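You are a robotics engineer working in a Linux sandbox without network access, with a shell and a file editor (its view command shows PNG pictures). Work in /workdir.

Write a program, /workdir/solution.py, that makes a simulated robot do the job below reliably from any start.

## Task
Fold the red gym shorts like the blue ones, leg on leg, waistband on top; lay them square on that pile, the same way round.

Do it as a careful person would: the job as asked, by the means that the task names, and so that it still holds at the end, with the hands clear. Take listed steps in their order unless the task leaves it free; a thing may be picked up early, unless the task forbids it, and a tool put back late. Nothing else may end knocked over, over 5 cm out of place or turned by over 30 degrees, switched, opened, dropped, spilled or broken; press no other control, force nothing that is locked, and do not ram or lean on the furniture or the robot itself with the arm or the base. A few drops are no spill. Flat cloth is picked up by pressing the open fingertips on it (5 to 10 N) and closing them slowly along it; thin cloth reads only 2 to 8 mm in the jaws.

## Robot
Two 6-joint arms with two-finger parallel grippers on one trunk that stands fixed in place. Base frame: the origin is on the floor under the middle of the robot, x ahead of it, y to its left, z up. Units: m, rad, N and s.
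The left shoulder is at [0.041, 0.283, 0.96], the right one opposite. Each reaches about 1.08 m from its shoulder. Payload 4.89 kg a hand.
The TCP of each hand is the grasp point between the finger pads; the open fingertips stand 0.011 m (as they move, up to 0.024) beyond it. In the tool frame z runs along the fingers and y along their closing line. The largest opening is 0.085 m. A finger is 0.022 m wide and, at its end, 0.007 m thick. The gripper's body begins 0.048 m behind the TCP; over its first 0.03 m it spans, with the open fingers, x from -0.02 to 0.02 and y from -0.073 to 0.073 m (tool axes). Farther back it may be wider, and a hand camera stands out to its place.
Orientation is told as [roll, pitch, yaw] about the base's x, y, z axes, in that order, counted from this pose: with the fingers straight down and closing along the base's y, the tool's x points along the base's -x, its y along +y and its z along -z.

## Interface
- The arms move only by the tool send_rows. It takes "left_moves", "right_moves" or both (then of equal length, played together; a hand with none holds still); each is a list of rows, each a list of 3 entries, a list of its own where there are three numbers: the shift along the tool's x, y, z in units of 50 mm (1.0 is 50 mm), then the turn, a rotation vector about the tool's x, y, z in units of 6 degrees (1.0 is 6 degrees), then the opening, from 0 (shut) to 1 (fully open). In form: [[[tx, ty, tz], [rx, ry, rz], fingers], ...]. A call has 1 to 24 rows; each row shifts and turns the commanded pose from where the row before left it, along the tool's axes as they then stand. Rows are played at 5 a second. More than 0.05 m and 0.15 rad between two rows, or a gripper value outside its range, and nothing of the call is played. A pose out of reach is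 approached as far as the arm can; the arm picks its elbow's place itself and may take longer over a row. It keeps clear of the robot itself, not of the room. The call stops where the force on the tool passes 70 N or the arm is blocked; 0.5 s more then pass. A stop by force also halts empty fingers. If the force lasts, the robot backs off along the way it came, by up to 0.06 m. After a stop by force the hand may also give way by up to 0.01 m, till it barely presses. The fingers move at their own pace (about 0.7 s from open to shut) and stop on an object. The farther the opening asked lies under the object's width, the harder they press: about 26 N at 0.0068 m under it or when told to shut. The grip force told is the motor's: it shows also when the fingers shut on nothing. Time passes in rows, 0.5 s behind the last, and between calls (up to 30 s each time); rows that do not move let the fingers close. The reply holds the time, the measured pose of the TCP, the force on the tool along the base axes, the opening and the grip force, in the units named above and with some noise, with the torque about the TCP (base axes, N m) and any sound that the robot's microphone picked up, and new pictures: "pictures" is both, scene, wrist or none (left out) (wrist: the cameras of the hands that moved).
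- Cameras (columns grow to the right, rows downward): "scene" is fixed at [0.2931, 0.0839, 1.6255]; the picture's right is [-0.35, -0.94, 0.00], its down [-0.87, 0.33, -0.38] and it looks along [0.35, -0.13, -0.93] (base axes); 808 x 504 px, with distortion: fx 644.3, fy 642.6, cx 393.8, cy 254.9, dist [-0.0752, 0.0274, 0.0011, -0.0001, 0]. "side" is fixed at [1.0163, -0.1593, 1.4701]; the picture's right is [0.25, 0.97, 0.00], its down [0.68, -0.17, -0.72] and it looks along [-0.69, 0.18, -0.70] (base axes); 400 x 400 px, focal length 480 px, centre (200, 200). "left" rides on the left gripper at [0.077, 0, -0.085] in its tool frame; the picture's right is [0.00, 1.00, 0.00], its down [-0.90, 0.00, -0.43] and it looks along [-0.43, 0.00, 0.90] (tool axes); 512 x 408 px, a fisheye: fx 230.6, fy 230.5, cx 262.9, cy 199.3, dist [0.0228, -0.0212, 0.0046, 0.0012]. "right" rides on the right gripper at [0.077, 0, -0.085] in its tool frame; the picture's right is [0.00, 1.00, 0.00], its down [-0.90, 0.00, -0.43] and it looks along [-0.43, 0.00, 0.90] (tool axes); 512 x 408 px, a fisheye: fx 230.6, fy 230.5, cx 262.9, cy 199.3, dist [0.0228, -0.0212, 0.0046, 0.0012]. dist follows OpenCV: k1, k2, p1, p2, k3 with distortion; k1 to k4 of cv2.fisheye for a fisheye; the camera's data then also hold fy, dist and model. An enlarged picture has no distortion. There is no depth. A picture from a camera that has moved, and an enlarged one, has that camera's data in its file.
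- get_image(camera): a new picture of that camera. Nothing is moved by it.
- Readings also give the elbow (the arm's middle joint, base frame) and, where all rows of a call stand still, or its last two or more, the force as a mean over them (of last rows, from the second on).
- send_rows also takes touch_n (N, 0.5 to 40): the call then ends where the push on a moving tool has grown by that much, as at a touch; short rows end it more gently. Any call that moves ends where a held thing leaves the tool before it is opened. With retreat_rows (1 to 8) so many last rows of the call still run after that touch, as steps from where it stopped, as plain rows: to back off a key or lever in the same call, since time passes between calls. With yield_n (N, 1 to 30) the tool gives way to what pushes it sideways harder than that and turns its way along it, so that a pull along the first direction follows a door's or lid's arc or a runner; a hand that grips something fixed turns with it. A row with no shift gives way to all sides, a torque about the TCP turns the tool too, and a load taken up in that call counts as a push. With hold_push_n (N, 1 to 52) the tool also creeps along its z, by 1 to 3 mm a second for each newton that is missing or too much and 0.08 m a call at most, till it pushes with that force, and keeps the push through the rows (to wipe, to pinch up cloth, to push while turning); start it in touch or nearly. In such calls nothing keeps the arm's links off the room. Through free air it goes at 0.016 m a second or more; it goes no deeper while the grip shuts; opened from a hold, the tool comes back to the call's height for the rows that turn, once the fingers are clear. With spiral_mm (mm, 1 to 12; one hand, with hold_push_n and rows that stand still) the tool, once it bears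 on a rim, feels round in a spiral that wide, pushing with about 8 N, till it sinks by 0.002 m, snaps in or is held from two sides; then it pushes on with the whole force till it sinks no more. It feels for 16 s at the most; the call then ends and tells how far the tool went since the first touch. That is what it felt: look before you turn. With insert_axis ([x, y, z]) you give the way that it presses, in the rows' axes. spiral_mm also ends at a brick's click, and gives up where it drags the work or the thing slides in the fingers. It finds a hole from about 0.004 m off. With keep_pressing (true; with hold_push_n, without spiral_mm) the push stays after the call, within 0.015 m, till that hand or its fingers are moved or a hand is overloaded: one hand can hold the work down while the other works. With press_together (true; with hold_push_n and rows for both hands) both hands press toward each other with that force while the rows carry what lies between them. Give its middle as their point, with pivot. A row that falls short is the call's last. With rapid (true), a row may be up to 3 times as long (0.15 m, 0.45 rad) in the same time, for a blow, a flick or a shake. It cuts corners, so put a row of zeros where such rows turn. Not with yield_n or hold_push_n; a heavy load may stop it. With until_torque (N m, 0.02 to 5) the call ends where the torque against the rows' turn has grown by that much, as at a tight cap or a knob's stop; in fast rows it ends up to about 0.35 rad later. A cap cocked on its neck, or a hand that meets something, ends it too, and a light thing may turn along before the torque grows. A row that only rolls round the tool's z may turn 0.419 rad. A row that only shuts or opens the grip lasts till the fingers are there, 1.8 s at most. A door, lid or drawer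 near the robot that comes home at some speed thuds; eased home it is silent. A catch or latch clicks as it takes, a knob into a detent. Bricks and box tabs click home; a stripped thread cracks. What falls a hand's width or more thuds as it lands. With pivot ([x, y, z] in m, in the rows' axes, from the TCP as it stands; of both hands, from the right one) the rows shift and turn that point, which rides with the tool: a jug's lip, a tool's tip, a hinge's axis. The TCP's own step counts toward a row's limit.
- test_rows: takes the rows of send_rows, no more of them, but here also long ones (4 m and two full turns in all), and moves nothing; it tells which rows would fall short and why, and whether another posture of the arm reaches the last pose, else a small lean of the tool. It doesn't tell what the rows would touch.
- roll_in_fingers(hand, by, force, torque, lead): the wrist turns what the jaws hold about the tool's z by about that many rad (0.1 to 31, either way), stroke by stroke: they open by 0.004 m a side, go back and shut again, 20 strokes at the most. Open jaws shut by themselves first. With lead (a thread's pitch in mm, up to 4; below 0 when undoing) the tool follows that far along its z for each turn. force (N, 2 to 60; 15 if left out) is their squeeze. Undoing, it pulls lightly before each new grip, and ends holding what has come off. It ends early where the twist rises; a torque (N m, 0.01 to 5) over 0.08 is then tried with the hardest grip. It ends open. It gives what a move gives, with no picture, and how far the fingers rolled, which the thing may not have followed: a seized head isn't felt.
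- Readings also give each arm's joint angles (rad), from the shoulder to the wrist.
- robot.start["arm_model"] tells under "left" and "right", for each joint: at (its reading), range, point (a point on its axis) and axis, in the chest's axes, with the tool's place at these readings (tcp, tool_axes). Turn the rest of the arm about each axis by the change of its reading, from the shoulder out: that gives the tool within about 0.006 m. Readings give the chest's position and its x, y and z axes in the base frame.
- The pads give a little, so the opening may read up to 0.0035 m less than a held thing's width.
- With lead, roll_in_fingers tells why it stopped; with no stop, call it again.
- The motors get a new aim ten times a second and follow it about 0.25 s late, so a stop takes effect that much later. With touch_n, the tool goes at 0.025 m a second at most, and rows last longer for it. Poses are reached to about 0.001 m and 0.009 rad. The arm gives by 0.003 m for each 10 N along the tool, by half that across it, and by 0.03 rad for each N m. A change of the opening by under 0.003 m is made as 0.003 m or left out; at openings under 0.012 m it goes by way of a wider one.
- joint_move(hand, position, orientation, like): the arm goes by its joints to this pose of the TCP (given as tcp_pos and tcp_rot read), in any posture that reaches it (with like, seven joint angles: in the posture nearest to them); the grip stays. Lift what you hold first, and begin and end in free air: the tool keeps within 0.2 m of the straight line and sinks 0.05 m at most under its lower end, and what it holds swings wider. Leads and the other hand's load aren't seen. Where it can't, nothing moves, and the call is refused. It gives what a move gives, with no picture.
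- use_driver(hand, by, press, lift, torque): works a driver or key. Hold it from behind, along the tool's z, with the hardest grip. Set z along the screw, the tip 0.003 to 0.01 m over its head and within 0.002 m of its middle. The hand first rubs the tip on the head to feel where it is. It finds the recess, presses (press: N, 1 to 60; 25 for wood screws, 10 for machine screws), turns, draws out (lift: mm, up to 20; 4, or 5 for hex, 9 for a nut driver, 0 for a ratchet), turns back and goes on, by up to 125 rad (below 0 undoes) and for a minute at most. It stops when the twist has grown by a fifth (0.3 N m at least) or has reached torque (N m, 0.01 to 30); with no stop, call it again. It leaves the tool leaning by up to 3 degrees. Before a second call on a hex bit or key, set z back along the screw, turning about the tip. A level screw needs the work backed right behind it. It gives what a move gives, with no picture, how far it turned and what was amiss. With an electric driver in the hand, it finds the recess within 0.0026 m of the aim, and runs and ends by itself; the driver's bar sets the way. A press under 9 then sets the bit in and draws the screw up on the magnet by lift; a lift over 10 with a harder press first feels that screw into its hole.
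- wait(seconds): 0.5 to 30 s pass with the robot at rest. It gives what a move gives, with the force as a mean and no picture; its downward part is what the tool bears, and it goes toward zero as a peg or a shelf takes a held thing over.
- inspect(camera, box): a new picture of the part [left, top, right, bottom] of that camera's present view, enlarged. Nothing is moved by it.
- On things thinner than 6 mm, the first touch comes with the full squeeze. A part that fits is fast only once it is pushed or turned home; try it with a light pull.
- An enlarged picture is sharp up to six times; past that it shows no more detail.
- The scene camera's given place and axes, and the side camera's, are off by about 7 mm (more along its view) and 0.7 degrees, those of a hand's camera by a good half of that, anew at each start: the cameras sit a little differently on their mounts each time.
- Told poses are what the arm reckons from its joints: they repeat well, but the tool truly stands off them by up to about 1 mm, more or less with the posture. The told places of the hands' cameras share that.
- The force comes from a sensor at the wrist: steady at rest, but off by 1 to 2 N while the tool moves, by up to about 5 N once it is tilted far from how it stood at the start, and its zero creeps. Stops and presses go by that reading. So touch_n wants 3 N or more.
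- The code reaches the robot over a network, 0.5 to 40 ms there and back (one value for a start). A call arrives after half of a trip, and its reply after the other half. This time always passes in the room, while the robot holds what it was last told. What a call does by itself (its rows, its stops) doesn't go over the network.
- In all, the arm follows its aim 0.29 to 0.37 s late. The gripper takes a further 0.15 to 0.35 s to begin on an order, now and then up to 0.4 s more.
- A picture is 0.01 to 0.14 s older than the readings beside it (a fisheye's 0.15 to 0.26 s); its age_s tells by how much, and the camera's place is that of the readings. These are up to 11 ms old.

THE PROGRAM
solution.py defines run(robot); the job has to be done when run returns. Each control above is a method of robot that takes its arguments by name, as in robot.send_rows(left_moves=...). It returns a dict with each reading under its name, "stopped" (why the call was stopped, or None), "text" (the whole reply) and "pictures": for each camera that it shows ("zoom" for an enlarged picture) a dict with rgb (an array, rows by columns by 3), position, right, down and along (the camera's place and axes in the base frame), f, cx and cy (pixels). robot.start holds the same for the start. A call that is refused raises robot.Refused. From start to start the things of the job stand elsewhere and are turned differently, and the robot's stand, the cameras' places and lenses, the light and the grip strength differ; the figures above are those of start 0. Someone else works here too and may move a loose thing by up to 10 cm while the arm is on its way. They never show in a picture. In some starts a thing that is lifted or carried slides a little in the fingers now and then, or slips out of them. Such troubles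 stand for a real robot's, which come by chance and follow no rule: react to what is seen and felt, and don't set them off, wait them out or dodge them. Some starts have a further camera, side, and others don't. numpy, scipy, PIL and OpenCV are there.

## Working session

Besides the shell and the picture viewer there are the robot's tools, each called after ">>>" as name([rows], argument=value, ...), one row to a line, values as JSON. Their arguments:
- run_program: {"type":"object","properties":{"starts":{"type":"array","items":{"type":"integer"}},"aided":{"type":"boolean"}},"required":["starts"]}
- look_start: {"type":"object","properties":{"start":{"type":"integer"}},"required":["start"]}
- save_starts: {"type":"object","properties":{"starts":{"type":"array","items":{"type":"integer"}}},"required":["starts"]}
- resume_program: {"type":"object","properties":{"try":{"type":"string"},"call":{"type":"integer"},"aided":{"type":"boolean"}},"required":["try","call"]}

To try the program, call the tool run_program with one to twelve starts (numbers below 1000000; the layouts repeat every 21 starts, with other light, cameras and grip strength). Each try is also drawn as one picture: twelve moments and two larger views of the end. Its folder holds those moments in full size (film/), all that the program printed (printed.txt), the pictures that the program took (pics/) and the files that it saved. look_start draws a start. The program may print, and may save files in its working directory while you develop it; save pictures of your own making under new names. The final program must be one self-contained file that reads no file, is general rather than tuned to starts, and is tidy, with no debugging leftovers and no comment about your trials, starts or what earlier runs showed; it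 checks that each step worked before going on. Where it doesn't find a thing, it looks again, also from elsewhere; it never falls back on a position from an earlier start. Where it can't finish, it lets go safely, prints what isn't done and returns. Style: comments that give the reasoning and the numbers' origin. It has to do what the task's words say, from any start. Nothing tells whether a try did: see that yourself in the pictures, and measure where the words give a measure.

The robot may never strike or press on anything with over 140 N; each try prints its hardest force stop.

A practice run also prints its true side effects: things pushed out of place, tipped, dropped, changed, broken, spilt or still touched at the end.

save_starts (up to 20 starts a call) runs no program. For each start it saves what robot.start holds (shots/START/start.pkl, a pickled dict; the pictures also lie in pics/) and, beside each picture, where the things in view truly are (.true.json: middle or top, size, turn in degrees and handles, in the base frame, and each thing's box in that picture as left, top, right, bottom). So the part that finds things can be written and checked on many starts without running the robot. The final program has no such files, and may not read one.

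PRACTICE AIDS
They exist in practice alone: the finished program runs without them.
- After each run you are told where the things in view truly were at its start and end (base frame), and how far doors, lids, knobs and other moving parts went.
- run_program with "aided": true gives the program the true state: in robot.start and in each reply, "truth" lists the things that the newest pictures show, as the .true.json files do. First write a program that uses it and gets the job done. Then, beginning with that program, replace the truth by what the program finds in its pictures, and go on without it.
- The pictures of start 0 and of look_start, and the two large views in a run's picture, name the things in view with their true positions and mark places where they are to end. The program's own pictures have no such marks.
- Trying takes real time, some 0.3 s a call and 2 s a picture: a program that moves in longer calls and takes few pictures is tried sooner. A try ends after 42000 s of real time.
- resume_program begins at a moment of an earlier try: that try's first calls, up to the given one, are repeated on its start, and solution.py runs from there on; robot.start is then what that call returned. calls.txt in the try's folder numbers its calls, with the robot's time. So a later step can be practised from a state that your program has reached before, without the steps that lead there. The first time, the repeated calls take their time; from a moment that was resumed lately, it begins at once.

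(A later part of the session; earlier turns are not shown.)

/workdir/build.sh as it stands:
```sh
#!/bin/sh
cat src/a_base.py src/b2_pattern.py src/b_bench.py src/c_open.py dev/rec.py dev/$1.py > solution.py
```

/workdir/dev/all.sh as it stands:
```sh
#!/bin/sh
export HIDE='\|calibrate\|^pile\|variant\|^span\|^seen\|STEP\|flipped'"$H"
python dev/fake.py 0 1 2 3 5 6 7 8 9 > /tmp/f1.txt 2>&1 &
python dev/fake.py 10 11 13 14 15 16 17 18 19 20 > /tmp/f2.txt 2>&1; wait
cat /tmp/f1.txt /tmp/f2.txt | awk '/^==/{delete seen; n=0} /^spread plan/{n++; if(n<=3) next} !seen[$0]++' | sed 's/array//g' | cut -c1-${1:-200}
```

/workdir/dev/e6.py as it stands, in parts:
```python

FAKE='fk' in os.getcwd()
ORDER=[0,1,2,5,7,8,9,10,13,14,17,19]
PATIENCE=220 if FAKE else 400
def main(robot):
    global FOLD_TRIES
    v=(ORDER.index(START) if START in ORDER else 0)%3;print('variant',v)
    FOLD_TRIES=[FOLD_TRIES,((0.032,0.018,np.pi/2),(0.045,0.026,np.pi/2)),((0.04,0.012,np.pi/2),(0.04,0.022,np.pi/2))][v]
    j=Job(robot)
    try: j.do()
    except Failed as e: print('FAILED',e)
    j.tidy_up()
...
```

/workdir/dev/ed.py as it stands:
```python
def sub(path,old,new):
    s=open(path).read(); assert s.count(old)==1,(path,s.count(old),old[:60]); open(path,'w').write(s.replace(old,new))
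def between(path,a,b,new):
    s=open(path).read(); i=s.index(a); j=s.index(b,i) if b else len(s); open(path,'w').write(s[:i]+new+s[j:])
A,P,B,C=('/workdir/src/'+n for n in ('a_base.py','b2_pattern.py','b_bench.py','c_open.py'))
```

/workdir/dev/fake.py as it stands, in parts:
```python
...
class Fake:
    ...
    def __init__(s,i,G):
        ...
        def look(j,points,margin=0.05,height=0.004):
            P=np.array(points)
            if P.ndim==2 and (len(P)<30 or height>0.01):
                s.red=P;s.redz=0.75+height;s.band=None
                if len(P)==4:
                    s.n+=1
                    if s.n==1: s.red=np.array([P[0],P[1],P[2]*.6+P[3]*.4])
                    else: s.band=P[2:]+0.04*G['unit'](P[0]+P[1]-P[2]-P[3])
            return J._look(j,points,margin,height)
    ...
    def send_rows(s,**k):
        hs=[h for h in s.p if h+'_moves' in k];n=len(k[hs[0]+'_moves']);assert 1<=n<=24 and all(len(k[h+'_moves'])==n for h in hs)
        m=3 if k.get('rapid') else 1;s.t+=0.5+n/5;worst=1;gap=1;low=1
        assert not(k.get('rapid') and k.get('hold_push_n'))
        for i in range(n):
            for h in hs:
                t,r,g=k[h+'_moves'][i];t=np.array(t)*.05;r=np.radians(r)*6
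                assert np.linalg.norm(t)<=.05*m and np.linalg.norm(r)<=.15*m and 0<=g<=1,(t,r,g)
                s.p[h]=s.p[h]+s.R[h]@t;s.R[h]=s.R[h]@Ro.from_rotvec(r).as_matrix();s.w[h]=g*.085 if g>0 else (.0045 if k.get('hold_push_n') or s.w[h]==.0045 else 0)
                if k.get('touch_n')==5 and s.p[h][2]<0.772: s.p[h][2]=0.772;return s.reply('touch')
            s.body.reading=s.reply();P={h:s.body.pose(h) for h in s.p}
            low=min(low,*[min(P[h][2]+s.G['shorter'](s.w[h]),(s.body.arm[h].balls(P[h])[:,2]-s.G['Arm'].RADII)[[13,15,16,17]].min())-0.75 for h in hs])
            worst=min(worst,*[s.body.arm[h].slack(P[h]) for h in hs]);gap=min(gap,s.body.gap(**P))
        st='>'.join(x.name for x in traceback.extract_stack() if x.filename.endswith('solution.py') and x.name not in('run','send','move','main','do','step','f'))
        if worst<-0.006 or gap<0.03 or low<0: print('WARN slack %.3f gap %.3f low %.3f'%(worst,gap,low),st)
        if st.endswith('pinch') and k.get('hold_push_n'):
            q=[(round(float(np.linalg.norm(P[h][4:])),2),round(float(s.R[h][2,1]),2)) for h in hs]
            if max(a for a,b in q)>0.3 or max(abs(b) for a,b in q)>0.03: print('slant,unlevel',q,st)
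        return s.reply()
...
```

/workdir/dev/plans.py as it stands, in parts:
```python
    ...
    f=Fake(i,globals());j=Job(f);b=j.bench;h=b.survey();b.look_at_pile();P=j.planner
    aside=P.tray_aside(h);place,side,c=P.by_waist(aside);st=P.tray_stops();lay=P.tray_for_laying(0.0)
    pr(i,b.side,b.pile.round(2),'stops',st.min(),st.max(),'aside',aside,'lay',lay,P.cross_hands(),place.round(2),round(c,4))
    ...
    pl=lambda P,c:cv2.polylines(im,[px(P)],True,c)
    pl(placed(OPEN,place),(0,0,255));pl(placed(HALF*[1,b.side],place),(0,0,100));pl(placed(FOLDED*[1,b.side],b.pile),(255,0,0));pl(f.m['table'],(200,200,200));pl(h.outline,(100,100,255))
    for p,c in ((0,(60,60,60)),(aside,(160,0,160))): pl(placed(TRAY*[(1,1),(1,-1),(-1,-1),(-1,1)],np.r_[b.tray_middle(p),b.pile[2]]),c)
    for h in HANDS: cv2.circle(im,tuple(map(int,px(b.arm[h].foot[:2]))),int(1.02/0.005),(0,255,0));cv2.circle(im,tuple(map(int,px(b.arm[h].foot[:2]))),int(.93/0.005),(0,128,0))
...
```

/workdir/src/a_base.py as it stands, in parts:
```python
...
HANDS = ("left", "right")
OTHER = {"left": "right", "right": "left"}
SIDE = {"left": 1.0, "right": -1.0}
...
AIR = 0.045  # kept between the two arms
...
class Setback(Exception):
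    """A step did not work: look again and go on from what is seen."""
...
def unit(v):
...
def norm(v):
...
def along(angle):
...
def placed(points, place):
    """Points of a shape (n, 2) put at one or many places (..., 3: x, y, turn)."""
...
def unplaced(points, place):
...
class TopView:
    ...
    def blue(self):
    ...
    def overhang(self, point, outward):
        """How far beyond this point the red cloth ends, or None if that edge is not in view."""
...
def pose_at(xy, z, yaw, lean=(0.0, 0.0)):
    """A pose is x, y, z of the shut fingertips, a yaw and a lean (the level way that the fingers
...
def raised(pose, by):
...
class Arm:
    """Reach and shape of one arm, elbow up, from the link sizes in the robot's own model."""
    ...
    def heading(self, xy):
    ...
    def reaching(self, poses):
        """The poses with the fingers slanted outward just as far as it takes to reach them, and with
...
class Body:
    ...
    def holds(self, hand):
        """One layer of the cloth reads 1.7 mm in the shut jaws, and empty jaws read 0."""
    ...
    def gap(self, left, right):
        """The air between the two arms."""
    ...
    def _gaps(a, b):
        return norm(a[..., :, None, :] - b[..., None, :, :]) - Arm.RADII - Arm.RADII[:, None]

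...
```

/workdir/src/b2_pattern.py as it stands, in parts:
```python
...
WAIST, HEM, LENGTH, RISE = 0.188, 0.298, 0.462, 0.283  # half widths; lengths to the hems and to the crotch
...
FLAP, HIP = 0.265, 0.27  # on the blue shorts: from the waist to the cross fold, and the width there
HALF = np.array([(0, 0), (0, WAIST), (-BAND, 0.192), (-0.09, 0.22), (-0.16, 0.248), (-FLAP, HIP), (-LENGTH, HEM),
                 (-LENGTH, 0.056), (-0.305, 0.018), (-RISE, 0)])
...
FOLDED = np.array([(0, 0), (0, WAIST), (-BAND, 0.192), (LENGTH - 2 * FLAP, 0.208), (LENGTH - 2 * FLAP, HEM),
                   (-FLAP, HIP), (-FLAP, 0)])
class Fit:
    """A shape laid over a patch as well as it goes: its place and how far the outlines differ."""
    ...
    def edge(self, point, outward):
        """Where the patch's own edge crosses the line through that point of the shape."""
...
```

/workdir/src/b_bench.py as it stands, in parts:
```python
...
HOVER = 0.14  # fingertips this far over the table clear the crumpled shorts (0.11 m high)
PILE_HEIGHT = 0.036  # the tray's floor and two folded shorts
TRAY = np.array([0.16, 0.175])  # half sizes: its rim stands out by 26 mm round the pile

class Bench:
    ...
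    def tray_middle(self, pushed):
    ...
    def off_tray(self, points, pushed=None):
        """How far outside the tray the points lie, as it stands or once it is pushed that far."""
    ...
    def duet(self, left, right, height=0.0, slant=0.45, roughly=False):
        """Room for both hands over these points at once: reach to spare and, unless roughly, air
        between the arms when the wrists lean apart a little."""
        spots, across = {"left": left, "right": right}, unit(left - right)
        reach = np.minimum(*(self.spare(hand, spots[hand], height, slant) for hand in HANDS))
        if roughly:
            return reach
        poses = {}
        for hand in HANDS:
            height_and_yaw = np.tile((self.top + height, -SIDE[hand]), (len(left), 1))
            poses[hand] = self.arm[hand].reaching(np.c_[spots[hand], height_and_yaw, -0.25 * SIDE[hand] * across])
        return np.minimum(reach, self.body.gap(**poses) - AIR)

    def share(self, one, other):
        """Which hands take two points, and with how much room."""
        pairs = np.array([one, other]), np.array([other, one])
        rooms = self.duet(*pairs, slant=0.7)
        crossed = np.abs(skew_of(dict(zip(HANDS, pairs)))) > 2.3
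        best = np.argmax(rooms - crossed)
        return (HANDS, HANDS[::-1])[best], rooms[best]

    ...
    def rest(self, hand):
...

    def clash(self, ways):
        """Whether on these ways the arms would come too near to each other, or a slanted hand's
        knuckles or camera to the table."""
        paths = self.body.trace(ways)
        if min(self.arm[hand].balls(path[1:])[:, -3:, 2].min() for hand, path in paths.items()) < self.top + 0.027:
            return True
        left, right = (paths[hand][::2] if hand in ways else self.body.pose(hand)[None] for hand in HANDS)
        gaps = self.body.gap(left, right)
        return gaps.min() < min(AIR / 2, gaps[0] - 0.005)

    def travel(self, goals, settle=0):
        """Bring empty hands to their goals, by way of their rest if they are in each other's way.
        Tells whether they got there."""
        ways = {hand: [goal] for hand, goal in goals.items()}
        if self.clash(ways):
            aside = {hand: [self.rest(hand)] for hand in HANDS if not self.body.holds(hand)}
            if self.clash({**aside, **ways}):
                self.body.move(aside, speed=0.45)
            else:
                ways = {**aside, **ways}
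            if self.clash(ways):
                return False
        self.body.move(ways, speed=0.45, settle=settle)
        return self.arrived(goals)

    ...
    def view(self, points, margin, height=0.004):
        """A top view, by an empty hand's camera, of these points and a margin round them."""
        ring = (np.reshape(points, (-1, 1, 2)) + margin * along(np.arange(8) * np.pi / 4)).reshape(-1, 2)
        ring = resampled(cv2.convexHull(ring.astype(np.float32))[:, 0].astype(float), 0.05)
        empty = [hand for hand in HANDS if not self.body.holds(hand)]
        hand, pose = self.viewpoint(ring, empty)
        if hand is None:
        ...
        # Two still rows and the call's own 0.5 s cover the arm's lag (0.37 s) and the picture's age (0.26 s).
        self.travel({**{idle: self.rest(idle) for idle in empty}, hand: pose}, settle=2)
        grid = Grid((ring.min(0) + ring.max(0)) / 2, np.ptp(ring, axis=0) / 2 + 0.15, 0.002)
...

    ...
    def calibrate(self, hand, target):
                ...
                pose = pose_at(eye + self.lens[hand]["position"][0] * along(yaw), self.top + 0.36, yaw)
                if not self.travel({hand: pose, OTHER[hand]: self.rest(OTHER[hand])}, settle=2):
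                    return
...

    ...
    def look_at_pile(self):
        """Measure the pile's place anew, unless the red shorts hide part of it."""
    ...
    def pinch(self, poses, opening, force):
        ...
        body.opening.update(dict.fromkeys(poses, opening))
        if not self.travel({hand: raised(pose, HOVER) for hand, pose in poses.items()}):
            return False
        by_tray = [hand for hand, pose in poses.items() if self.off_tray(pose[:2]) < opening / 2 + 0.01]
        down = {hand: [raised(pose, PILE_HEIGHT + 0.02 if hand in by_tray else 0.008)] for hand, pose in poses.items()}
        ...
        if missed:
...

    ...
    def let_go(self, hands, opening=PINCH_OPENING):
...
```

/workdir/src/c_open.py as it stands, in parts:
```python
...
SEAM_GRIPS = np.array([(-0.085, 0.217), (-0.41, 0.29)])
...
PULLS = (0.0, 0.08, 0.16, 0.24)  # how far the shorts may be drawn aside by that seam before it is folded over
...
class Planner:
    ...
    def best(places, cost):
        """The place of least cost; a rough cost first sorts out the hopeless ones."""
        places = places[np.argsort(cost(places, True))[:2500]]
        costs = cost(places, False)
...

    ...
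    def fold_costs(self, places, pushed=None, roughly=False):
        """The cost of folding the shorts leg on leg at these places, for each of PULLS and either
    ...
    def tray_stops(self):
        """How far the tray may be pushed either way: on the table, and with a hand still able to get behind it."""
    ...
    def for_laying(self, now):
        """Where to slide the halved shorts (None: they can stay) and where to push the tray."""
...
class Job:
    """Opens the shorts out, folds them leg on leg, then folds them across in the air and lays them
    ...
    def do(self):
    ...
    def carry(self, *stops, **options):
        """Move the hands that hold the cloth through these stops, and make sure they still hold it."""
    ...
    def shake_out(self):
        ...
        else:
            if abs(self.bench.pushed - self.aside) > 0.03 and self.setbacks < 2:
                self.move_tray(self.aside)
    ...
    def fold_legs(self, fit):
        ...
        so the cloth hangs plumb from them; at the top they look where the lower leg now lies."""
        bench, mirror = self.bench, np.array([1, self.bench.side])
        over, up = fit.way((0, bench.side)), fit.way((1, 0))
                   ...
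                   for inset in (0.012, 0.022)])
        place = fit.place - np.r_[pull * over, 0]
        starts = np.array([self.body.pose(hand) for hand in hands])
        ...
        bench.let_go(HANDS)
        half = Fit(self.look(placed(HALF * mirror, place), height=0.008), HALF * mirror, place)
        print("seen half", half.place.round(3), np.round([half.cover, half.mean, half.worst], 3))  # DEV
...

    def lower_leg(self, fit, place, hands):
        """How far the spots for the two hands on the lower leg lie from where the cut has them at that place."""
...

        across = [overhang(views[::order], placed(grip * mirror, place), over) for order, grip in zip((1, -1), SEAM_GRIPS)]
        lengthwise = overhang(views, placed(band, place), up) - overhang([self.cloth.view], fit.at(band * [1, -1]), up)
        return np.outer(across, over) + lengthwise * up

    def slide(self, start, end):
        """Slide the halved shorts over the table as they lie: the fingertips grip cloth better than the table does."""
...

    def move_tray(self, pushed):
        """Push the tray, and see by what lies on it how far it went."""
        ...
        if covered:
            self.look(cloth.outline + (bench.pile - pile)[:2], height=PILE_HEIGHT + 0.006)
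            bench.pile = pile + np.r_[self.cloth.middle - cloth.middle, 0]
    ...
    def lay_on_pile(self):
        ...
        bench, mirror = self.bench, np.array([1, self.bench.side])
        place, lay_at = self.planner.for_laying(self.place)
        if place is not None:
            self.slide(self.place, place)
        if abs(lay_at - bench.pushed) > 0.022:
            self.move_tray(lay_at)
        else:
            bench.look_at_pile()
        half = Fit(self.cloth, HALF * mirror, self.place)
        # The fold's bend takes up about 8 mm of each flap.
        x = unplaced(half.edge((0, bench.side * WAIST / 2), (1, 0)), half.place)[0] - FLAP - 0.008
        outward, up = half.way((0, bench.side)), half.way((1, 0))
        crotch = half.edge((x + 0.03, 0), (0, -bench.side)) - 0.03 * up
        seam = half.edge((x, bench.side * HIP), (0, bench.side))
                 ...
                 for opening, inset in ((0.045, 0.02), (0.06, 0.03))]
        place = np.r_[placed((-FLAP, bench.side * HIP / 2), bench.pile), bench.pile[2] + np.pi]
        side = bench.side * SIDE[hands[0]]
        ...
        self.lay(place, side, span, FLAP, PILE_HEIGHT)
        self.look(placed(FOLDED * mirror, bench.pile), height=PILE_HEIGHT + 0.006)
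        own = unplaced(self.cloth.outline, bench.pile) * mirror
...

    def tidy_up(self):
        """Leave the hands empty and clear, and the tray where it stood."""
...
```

```bash
cd /workdir && python - <<'E'
exec(open('/workdir/dev/ed.py').read())
between(C,"        place = fit.place - np.r_[pull * over, 0]","        half = Fit(self.look(placed(HALF * mirror, place), height",'''        place, poses = fit.place - np.r_[pull * over, 0], np.array([self.body.pose(hand) for hand in hands])
        widths = (fit.place[:2] - poses[:, :2]) @ over
        starts = poses[:, :2] - pull * over
        tops = starts + np.outer(widths, over)

        def stop(points, heights, slant=0.0):
            return {hand: pose_at(point, bench.top + height, pose[3], -slant * over)
                    for hand, point, height, pose in zip(hands, points, np.broadcast_to(heights, 2), poses)}

        drawn = [stop(poses[:, :2] - 0.01 * over, 0.02), stop(starts, 0.035)] if pull else []
        self.carry(*drawn, stop((starts + tops) / 2, 0.62 * widths), stop(tops, widths - 0.015), speed=0.2, settle=1)
        ends = self.lower_seam(fit, place, hands) - 0.03 * over  # the edge in the jaws falls forward when it is let go
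        ends[1] = ends[0] + norm(starts[1] - starts[0]) * unit(ends[1] - ends[0])
        for slant in (0.7, 0.45, 0.2, 0.0):  # the fingers end up pointing back along the cloth, if the other arm allows
            stops = [stop((tops + ends) / 2, 0.52 * widths, 0.8 * slant), stop(ends, 0.025, slant)]
            if not bench.clash({hand: [stop[hand] for stop in stops] for hand in HANDS}):
                break
        print("fold", hands, pull, slant, (unplaced(ends, place) * mirror - SEAM_GRIPS + [0, 0.03]).round(3).tolist())  # DEV
        self.carry(*stops, speed=0.2)
        bench.let_go(HANDS)
''')
between(C,"    def lower_leg(","        bench, mirror","""    def lower_seam(self, fit, place, hands):
        \"\"\"The spots of the lower leg's seam that match those in the hands; it is expected at that place.\"\"\"
""")
sub(C,'''        across = [overhang(views[::order], placed(grip * mirror, place), over) for order, grip in zip((1, -1), SEAM_GRIPS)]
''','''        spots = placed(SEAM_GRIPS * mirror, place)
        across = [overhang(views[::order], spot, over) for order, spot in zip((1, -1), spots)]
''')
sub(C,"        return np.outer(across, over) + lengthwise * up","        return spots + np.outer(across, over) + lengthwise * up")
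sub(C,'''            if abs(self.bench.pushed - self.aside) > 0.03 and self.setbacks < 2:''','''            if abs(self.bench.pushed - self.aside) > 0.03 and self.setbacks < 2 and self.way_is_free(self.aside):''')
sub(C,'''    def move_tray(self, pushed):''','''    def way_is_free(self, pushed):
        """Whether the tray can go there without running into the shorts; if they lie on it, they go along."""
        bench = self.bench
        gaps = [bench.off_tray(self.cloth.outline, stop).min() for stop in np.linspace(bench.pushed, pushed, 10)]
        return bench.off_tray(self.cloth.middle) < 0 or min(gaps) >= min(gaps[0], 0.0)

    def move_tray(self, pushed):''')
between(C,"        place, lay_at = self.planner.for_laying(self.place)","        outward, up = half.way",'''        place, lay_at = self.planner.for_laying(self.place)
        if place is not None:
            self.slide(self.place, place)
        if abs(lay_at - bench.pushed) < 0.022:
            bench.look_at_pile()
        elif self.way_is_free(lay_at):
            self.move_tray(lay_at)
        else:
            raise Setback("the shorts lie in the tray's way")
        half = Fit(self.cloth, HALF * mirror, self.place)
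        x = unplaced(half.edge((0, bench.side * WAIST / 2), (1, 0)), half.place)[0] - FLAP
''')
between(C,"        self.look(placed(FOLDED * mirror, bench.pile), height","    def tidy_up",'''        self.count["pile"] += 1
        self.check_pile(0.015 + 0.002 * self.count["pile"])
        self.state = "done"

    def check_pile(self, within):
        """Make sure that each edge of the red shorts is that near to the pile's, and that the pile is still under them."""
        bench, mirror = self.bench, np.array([1, self.bench.side])
        cloth = self.look(placed(FOLDED * mirror, bench.pile), height=ON_PILE)
        own = unplaced(cloth.outline, bench.pile) * mirror
        beyond = np.r_[FOLDED.min(0) - own.min(0), own.max(0) - FOLDED.max(0)]
        fit = Fit(cloth, FOLDED * mirror, bench.pile)
        bare = (cloth.view.blue() & (cloth.depth < -2 * within)).sum() * cloth.grid.cell ** 2
        print("RES beyond fold,crotch,waist,seam", beyond.round(3), "turn", round(fit.place[2] - bench.pile[2], 3), np.round([fit.cover, fit.mean, fit.worst, bare], 4))  # DEV
        if max(np.abs(beyond).max(), 0.75 * np.abs(beyond[:2] + beyond[2:]).max(), 0.7 * fit.worst) > within or bare > 0.001:
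            raise Setback("the shorts do not lie square on the pile")

''')
s=open(C).read().replace("height=PILE_HEIGHT + 0.006","height=ON_PILE");open(C,'w').write(s)
sub(B,"TRAY = np.array","ON_PILE = PILE_HEIGHT + 0.012  # where the outline of a third pair shows\nTRAY = np.array")
sub(C,'''        place = np.r_[placed((-FLAP, bench.side * HIP / 2), bench.pile), bench.pile[2] + np.pi]''','''        place = np.r_[placed((-FLAP - 0.006, bench.side * HIP / 2), bench.pile), bench.pile[2] + np.pi]''')
# fake: HH shape with notch
s=open('/workdir/dev/fake.py').read()
s=s.replace("""                    else: s.band=P[2:]+0.04*G['unit'](P[0]+P[1]-P[2]-P[3])""","""                    else: s.red=np.array([P[0],(P[0]+P[1])*.43+(P[2]+P[3])*.07,P[1],P[2]*.8+P[1]*.13+P[0]*.07,P[3]*.8+P[0]*.13+P[1]*.07])""")
s=s.replace("s.red=np.array([P[0],P[1],P[2]*.6+P[3]*.4])","s.red=np.array([P[0],P[1],P[2]*.6+P[3]*.4,P[2]*.5+P[3]*.5])")
s=s.replace("if k.get('touch_n')==5 and s.p[h][2]<0.772","if k.get('touch_n')==5 and len(hs)==1 and s.p[h][2]<0.772")
open('/workdir/dev/fake.py','w').write(s)
open('/workdir/dev/e7.py','w').write('''
FAKE='fk' in os.getcwd()
PATIENCE=260 if FAKE else 430
def main(robot):
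    j=Job(robot)
    try: j.do()
    except Failed as e: print('FAILED',e)
    j.tidy_up()
    pickle.dump(dict(mount=j.bench.mount_error,pile=j.bench.pile,top=j.bench.top,table=j.bench.table),open('my/bench.pkl','wb'))
''')
s=open('/workdir/dev/plans.py').read()
s=s.replace("P.tray_stops()","P.tray_stops").replace("pl(placed(HALF*[1,b.side],place),(0,0,100));","""k=np.argmin(P.fold_costs(place[None],aside)[...,0]);hp=np.r_[placed((0,-PULLS[k//2]*b.side),place),place[2]];pl(placed(HALF*[1,b.side],hp),(0,0,100));home=b.pile.copy();b.pile=b.pile+np.r_[b.tray_middle(aside)-b.tray_middle(0),0];b.pushed=aside;sl,la=P.for_laying(hp);b.pile,b.pushed=home,0.0;pr('   pull',PULLS[k//2],k%2,'slide',sl,la);sl is not None and pl(placed(HALF*[1,b.side],sl),(0,110,0)) is None;""").replace("(aside,(160,0,160)))","(aside,(160,0,160)),(la,(160,160,0)))")
open('/workdir/dev/plans.py','w').write(s)
E
./build.sh e7 && time python dev/plans.py
```

```text
0 -1 [0.77 0.4  2.45] stops 0.0 0.1 aside 0.0 lay 0.08 ('right', 'left') [0.51 0.14 2.62] 0.0118
   pull 0.16 0 slide None 0.08
1 -1 [ 0.54 -0.02  3.26] stops -0.42 0.48 aside -0.32 lay 0.0 ('right', 'left') [0.53 0.09 2.88] 0.0318
   pull 0.16 0 slide [0.534      0.016      2.61799388] -0.32
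2 -1 [0.52 0.59 3.22] stops -0.26 0.48 aside -0.13 lay 0.28 ('right', 'left') [0.63 0.54 2.23] 0.1152
   pull 0.24 0 slide [0.606      0.04       3.27249235] 0.24
3 -1 [0.58 0.26 2.99] stops -0.44 0.48 aside -0.32 lay 0.0 ('right', 'left') [0.56 0.18 2.88] 0.0258
   pull 0.24 0 slide [ 0.558      -0.08        2.87979327] 0.0
5 -1 [ 0.5  -0.08  3.01] stops -0.38 0.48 aside -0.32 lay 0.0 ('right', 'left') [ 0.46 -0.03  2.88] 0.0143
   pull 0.0 0 slide None -0.32
6 -1 [0.61 0.33 3.09] stops -0.4 0.48 aside -0.16 lay 0.06 ('right', 'left') [0.56 0.18 2.88] 0.0315
   pull 0.24 0 slide [ 0.558      -0.056       2.87979327] 0.06
7 -1 [ 1.05 -0.19  0.19] stops -0.06 0.34 aside -0.06 lay 0.2 ('left', 'right') [0.56 0.21 1.83] 0.0073
   pull 0.0 0 slide [0.774      0.256      0.13089969] 0.2
8 -1 [0.49 0.4  3.07] stops -0.44 0.48 aside -0.16 lay 0.02 ('right', 'left') [0.49 0.28 2.88] 0.0058
   pull 0.24 0 slide None 0.0
9 -1 [0.54 0.62 3.16] stops -0.24 0.48 aside -0.12 lay 0.3 ('right', 'left') [0.61 0.54 2.36] 0.1049
   pull 0.24 0 slide [0.51       0.112      2.87979327] 0.26
14 -1 [ 1.02 -0.48  6.33] stops -0.1 0.48 aside -0.08 lay 0.48 ('left', 'right') [ 0.92 -0.15  0.39] 0.0089
   pull 0.16 0 slide [ 0.486      -0.008       1.17809725] 0.48
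17 -1 [0.51 0.04 3.31] stops -0.34 0.48 aside -0.32 lay 0.0 ('right', 'left') [0.53 0.11 2.88] 0.0156
   pull 0.16 0 slide None -0.32
19 -1 [0.78 0.35 2.17] stops 0.0 0.0 aside 0.0 lay 0.0 ('right', 'left') [0.92 0.04 0.65] 0.0067
   pull 0.08 0 slide [0.606      0.184      1.43989663] 0.0
real	4m22.941s
user	4m13.407s
sys	0m8.988s
```

View /workdir/pics/a.png

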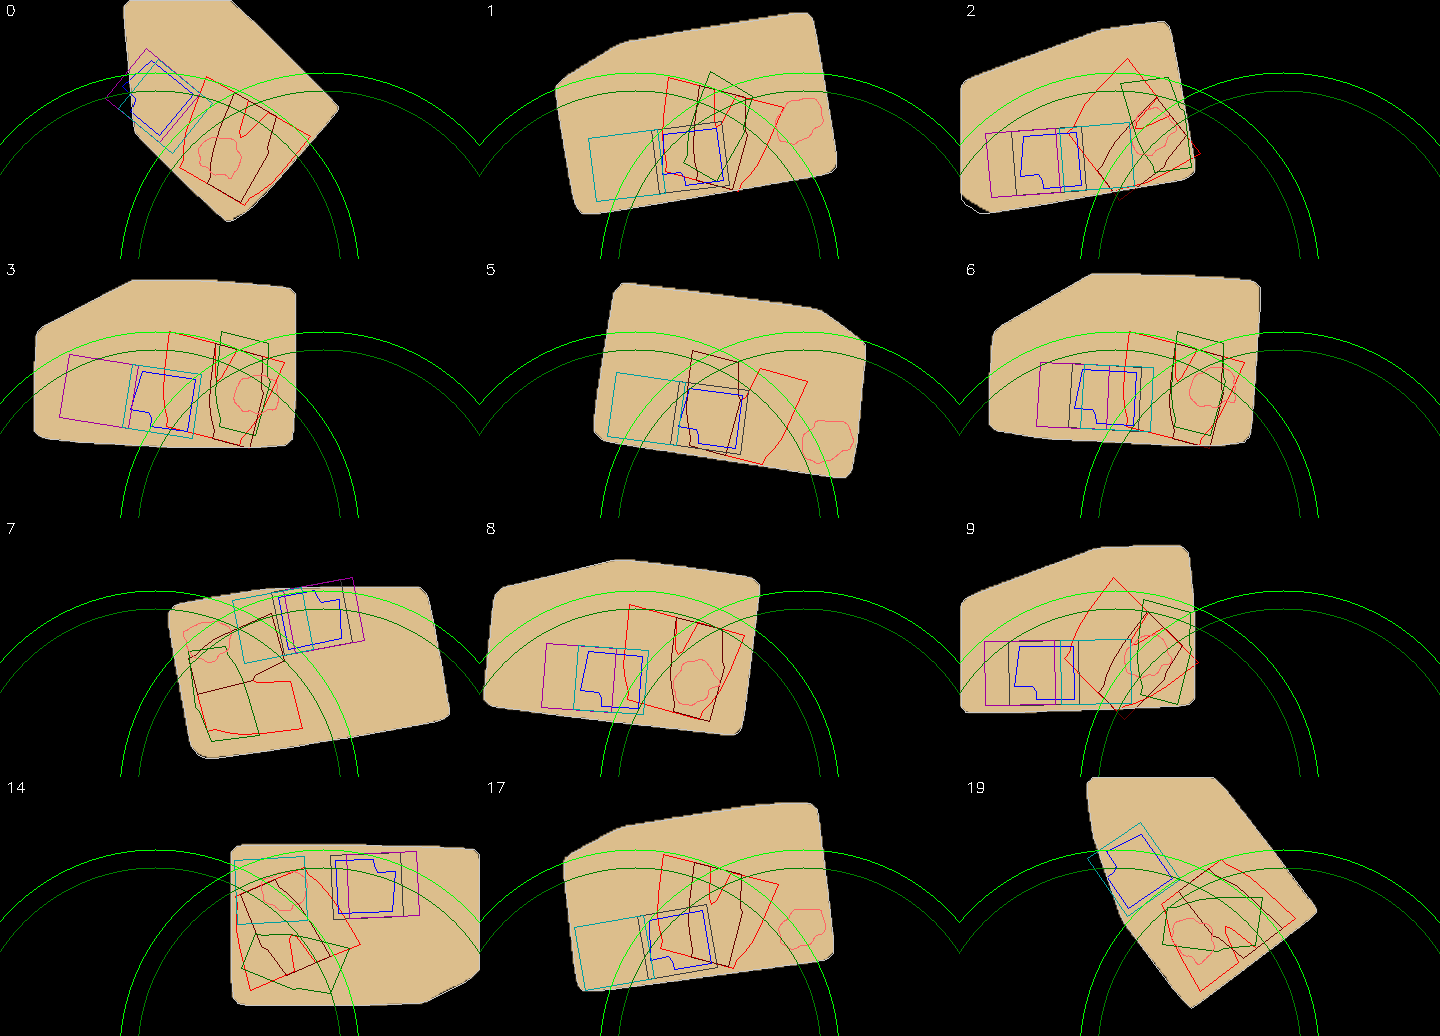

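```bash
cd /workdir && python - <<'E'
exec(open('/workdir/dev/ed.py').read())
between(B,"        poses = {}\n        for hand in HANDS:\n            height_and_yaw","    def share(",'''        poses = {}
        for hand, arm in self.arm.items():
            upright = np.c_[spots[hand], np.tile((self.top + height, -SIDE[hand]), (len(left), 1))]
            leans = (-0.25 * SIDE[hand] * across, 0.35 * along(arm.heading(upright)))
            poses[hand] = arm.reaching(np.vstack([np.c_[upright, lean] for lean in leans]))
        return np.minimum(reach, 2 * self.body.gap(**poses).reshape(2, -1).max(0) - AIR)

''')
sub(B,"between the arms when the wrists lean apart a little.","between the arms when the wrists lean a little, apart or toward their shoulders.")
sub(C,"[:2500]]","[:1500]]")
sub(A,"        return norm(a[..., :, None, :] - b[..., None, :, :]) - Arm.RADII - Arm.RADII[:, None]",
"""        squares = (a ** 2).sum(-1)[..., :, None] + (b ** 2).sum(-1)[..., None, :] - 2 * a @ np.swapaxes(b, -1, -2)
        return np.sqrt(np.abs(squares)) - Arm.RADII - Arm.RADII[:, None]""")
E
./build.sh e7 && export OMP_NUM_THREADS=1 OPENBLAS_NUM_THREADS=1 && time python dev/plans.py
```

```text
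0 -1 [0.77 0.4  2.45] stops 0.0 0.1 aside 0.0 lay 0.08 ('right', 'left') [0.51 0.14 2.62] 0.0116
   pull 0.16 0 slide None 0.08
1 -1 [ 0.54 -0.02  3.26] stops -0.42 0.48 aside -0.32 lay 0.0 ('right', 'left') [ 0.53 -0.13  3.27] 0.0083
   pull 0.08 0 slide None -0.32
2 -1 [0.52 0.59 3.22] stops -0.26 0.48 aside -0.13 lay 0.28 ('right', 'left') [0.7  0.57 1.96] 0.0366
   pull 0.24 0 slide [0.582      0.112      3.01069296] 0.24
3 -1 [0.58 0.26 2.99] stops -0.44 0.48 aside -0.16 lay 0.0 ('right', 'left') [0.53 0.04 3.14] 0.0087
   pull 0.24 0 slide None 0.0
5 -1 [ 0.5  -0.08  3.01] stops -0.38 0.48 aside -0.32 lay 0.0 ('right', 'left') [ 0.49 -0.15  3.14] 0.0048
   pull 0.0 0 slide None -0.32
6 -1 [0.61 0.33 3.09] stops -0.4 0.48 aside -0.16 lay 0.06 ('right', 'left') [0.53 0.04 3.14] 0.0118
   pull 0.24 0 slide None 0.06
7 -1 [ 1.05 -0.19  0.19] stops -0.06 0.34 aside -0.06 lay 0.2 ('left', 'right') [ 0.68 -0.25  4.84] 0.0017
   pull 0.0 1 slide None 0.2
8 -1 [0.49 0.4  3.07] stops -0.44 0.48 aside -0.16 lay 0.02 ('right', 'left') [0.77 0.38 1.44] 0.0034
   pull 0.0 0 slide [0.582      0.16       2.35619449] 0.0
9 -1 [0.54 0.62 3.16] stops -0.24 0.48 aside 0.0 lay 0.3 ('right', 'left') [0.7  0.54 1.83] 0.0263
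   pull 0.16 0 slide [0.51       0.112      2.87979327] 0.26
14 -1 [ 1.02 -0.48  6.33] stops -0.1 0.48 aside -0.08 lay 0.48 ('left', 'right') [ 0.65 -0.49  4.71] 0.0042
   pull 0.0 1 slide None 0.48
17 -1 [0.51 0.04 3.31] stops -0.34 0.48 aside -0.16 lay 0.0 ('right', 'left') [ 0.51 -0.18  3.27] 0.0052
   pull 0.0 0 slide None -0.16
19 -1 [0.78 0.35 2.17] stops 0.0 0.0 aside 0.0 lay 0.0 ('right', 'left') [0.92 0.04 0.65] 0.0067
   pull 0.08 0 slide [0.654      0.184      1.30899694] 0.0
real	3m41.096s
user	3m32.390s
sys	0m8.685s
```

View /workdir/pics/a.png

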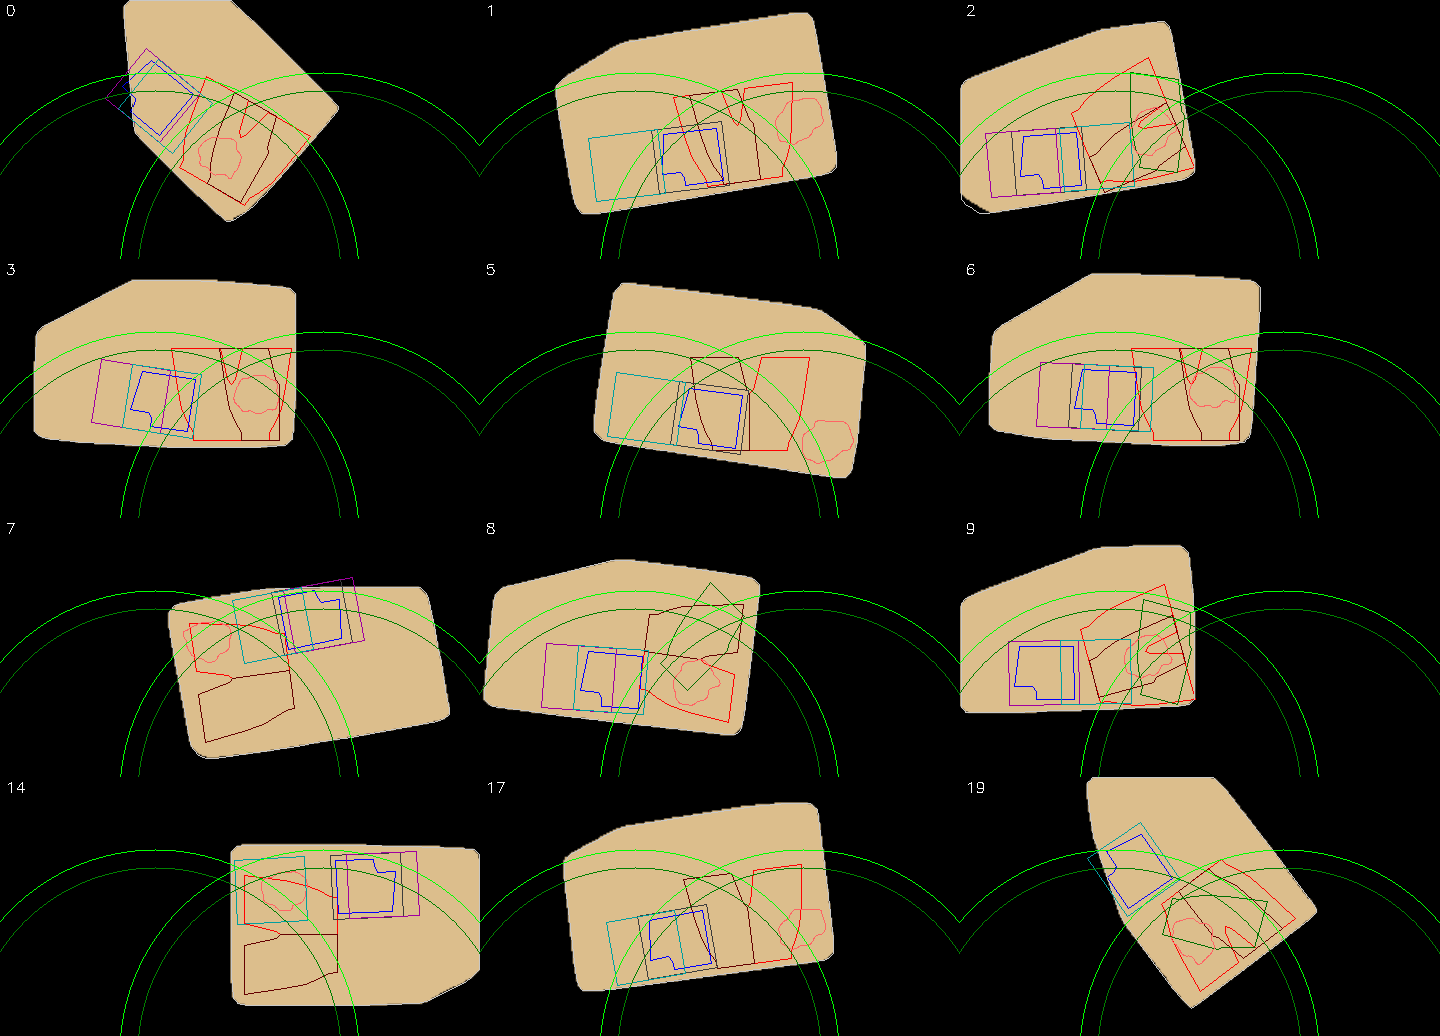

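```bash
cd /workdir && export OMP_NUM_THREADS=1 OPENBLAS_NUM_THREADS=1 && time H='\|^spread plan\|^lay plans\|^push' dev/all.sh 170
```

```text
== 0 14.3
slant,unlevel [(0.55, 0.0), (0.0, -0.0)] spread_by_tail>spread_by_corners>take>pinch
fold ('left', 'right') 0.16 0.7 [[-0.001, 0.0], [-0.001, 0.0]]
RES beyond fold,crotch,waist,seam [0.001 0.002 0.001 0.001] turn -0.001 [0.9979 0.0011 0.0029 0.    ]
#105 t=189.0 w=14 ti
== 1 31.0
slant,unlevel [(0.8, 0.0)] shake_out>trail>take>pinch
WARN slack -0.006 gap 0.044 low 0.038 shake_out>spread>hang>carry
slant,unlevel [(0.25, -0.01), (0.31, 0.0)] go_on_from_open>fold_legs>take>pinch
fold ('left', 'right') 0.08 0.7 [[-0.001, 0.0], [-0.001, 0.0]]
RES beyond fold,crotch,waist,seam [ 0.001  0.001  0.002 -0.001] turn -0.002 [0.9939 0.0012 0.0041 0.    ]
#110 t=202.2 w=31 ti
== 2 20.9
slant,unlevel [(0.4, 0.0)] spread_by_tail>spread_by_corners>shake_out>take>pinch
slant,unlevel [(0.55, -0.0)] spread_by_tail>spread_by_corners>shake_out>trail>take>pinch
fold ('left', 'right') 0.24 0.7 [[0.0, -0.0], [0.0, -0.0]]
slid [0.582 0.112 3.011] [0.998 0.001 0.003]
RES beyond fold,crotch,waist,seam [ 0.002  0.002  0.002 -0.002] turn 0.002 [0.9947 0.0012 0.0037 0.    ]
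#140 t=265.1 w=21 ti
== 3 25.1
fold ('left', 'right') 0.24 0.7 [[-0.001, 0.0], [-0.001, 0.0]]
RES beyond fold,crotch,waist,seam [ 0.001  0.002  0.001 -0.001] turn 0.002 [0.9957 0.0012 0.0032 0.    ]
#111 t=203.0 w=25 ti
== 5 29.0
slant,unlevel [(0.35, 0.0)] shake_out>trail>take>pinch
fold ('left', 'right') 0.0 0.7 [[-0.001, 0.001], [-0.0, 0.002]]
RES beyond fold,crotch,waist,seam [ 0.001  0.002  0.001 -0.002] turn 0.001 [0.9953 0.0011 0.0036 0.    ]
#108 t=199.4 w=29 ti
== 6 25.6
fold ('left', 'right') 0.24 0.7 [[-0.001, 0.0], [-0.0, -0.0]]
RES beyond fold,crotch,waist,seam [ 0.002  0.002  0.002 -0.001] turn 0.0 [0.9975 0.0011 0.0039 0.    ]
#117 t=212.1 w=26 ti
== 7 25.5
fold ('right', 'left') 0.0 0.7 [[-0.001, 0.002], [-0.001, 0.004]]
RES beyond fold,crotch,waist,seam [ 0.001  0.002  0.001 -0.001] turn -0.001 [0.9975 0.0011 0.0035 0.    ]
#120 t=212.2 w=25 ti
== 8 24.7
fold ('left', 'right') 0.0 0.7 [[0.001, 0.001], [0.001, 0.003]]
slid [0.582 0.16  2.355] [0.993 0.001 0.003]
RES beyond fold,crotch,waist,seam [ 0.002  0.002  0.001 -0.001] turn -0.001 [0.9956 0.0011 0.0038 0.    ]
#118 t=216.4 w=25 ti
== 9 21.1
fold ('left', 'right') 0.16 0.7 [[-0.001, -0.0], [-0.001, -0.0]]
slid [0.509 0.112 2.877] [0.998 0.001 0.003]
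RES beyond fold,crotch,waist,seam [0.001 0.003 0.001 0.001] turn -0.001 [0.9966 0.0012 0.0037 0.    ]
#112 t=211.6 w=21 ti
== 10 25.8
fold ('right', 'left') 0.16 0.7 [[0.001, 0.0], [0.001, 0.0]]
RES beyond fold,crotch,waist,seam [ 0.001  0.001  0.    -0.001] turn -0.0 [0.9915 0.0012 0.0033 0.    ]
#117 t=210.1 w=26 ti
== 11 25.2
slant,unlevel [(0.2, -0.0), (0.5, -0.0)] go_on_from_open>fold_legs>take>pinch
fold ('right', 'left') 0.0 0.7 [[-0.001, 0.002], [-0.001, 0.003]]
RES beyond fold,crotch,waist,seam [ 0.001  0.001  0.003 -0.001] turn 0.0 [0.995  0.0012 0.004  0.    ]
#92 t=169.6 w=25 tid
== 13 24.4
WARN slack 0.193 gap 0.024 low 0.142 shake_out>trail>take>pinch>travel
WARN slack 0.197 gap 0.020 low 0.010 shake_out>trail>take>pinch
fold ('right', 'left') 0.0 0.7 [[-0.0, 0.001], [-0.0, 0.002]]
slid [0.462 0.04  3.011] [0.999 0.001 0.003]
RES beyond fold,crotch,waist,seam [0.002 0.002 0.002 0.   ] turn -0.002 [1.0008 0.0012 0.0037 0.    ]
#117 t=216.1 w=24 ti
== 14 22.2
slant,unlevel [(0.45, -0.0)] shake_out>trail>take>pinch
slant,unlevel [(0.35, 0.0), (0.0, 0.0)] spread_by_tail>spread_by_corners>take>pinch
slant,unlevel [(0.65, 0.0), (0.0, -0.0)] go_on_from_open>fold_legs>take>pinch
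fold ('right', 'left') 0.0 0.7 [[0.001, 0.002], [0.001, 0.003]]
RES beyond fold,crotch,waist,seam [ 0.001  0.002  0.001 -0.   ] turn 0.002 [0.9967 0.0011 0.0032 0.    ]
#121 t=221.7 w=22 ti
== 15 26.6
fold ('left', 'right') 0.16 0.7 [[-0.001, 0.0], [-0.001, 0.0]]
RES beyond fold,crotch,waist,seam [ 0.001  0.002  0.001 -0.001] turn -0.001 [0.9957 0.0011 0.0047 0.    ]
#112 t=206.1 w=27 ti
== 16 25.2
fold ('left', 'right') 0.0 0.7 [[0.0, 0.001], [0.0, 0.003]]
RES beyond fold,crotch,waist,seam [0.003 0.001 0.002 0.001] turn -0.003 [0.9997 0.0012 0.0044 0.    ]
#109 t=201.0 w=25 ti
== 17 29.7
slant,unlevel [(0.4, -0.01), (0.26, -0.0)] go_on_from_open>fold_legs>take>pinch
fold ('left', 'right') 0.0 0.7 [[-0.0, 0.002], [-0.0, 0.003]]
RES beyond fold,crotch,waist,seam [ 0.001  0.002  0.001 -0.   ] turn -0.003 [0.9968 0.0011 0.0029 0.    ]
#109 t=197.5 w=30 ti
== 18 25.2
fold ('right', 'left') 0.0 0.7 [[0.001, 0.001], [0.002, 0.004]]
slid [0.534 0.017 3.01 ] [0.999 0.001 0.003]
RES beyond fold,crotch,waist,seam [ 0.003  0.002  0.002 -0.001] turn 0.0 [1.0007 0.0013 0.0039 0.    ]
#116 t=208.8 w=25 ti
== 19 13.9
WARN slack 0.261 gap 0.026 low 0.141 shake_out>take>pinch>travel
WARN slack 0.267 gap 0.023 low 0.009 shake_out>take>pinch
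fold ('left', 'right') 0.08 0.7 [[-0.001, 0.0], [-0.0, -0.0]]
slid [0.655 0.185 1.306] [1.    0.001 0.003]
RES beyond fold,crotch,waist,seam [ 0.001  0.001  0.002 -0.001] turn -0.002 [0.9943 0.0011 0.0028 0.    ]
#98 t=183.5 w=14 tid
== 20 28.8
fold ('left', 'right') 0.16 0.7 [[-0.001, 0.0], [-0.001, 0.0]]
RES beyond fold,crotch,waist,seam [0.002 0.002 0.001 0.   ] turn -0.002 [0.9976 0.0013 0.0036 0.    ]
#110 t=200.8 w=29 ti
real	4m7.421s
user	7m25.573s
sys	0m13.980s
```

```bash
cd /workdir && python - <<'E'
exec(open('/workdir/dev/ed.py').read())
sub(B,"        if not self.travel({hand: raised(pose, HOVER) for hand, pose in poses.items()}):\n            return False\n        by_tray","        if not self.travel({**self.resting(), **{hand: raised(pose, HOVER) for hand, pose in poses.items()}}):\n            return False\n        by_tray")
sub(B,"    def clash(self, ways):",'''    def resting(self):
        """The rest poses of the hands that hold nothing."""
        return {hand: self.rest(hand) for hand in HANDS if not self.body.holds(hand)}

    def clash(self, ways):''')
sub(B,"aside = {hand: [self.rest(hand)] for hand in HANDS if not self.body.holds(hand)}","aside = {hand: [pose] for hand, pose in self.resting().items()}")
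sub(B,"        empty = [hand for hand in HANDS if not self.body.holds(hand)]\n","        empty = self.resting()\n")
sub(B,"self.travel({**{idle: self.rest(idle) for idle in empty}, hand: pose}, settle=2)","self.travel({**empty, hand: pose}, settle=2)")
sub(B,"if not self.travel({hand: pose, OTHER[hand]: self.rest(OTHER[hand])}, settle=2):","if not self.travel({**self.resting(), hand: pose}, settle=2):")
E
./build.sh e7 && export OMP_NUM_THREADS=1 && HIDE='\|calibrate\|^pile\|^seen\|plan' python dev/fake.py 19 | tail -12
```

```text
STEP heap 26.5
span 0.66
STEP spread 84.5
span 0.66
STEP spread 106.3
span 0.376
STEP open 126.6
fold ('left', 'right') 0.08 0.7 [[-0.001, 0.0], [-0.0, -0.0]]
STEP halved 143.6
slid [0.655 0.185 1.306] [1.    0.001 0.003]
RES beyond fold,crotch,waist,seam [ 0.001  0.001  0.002 -0.001] turn -0.002 [0.9943 0.0011 0.0028 0.    ]
#97 t=181.2 w=14 tid
```

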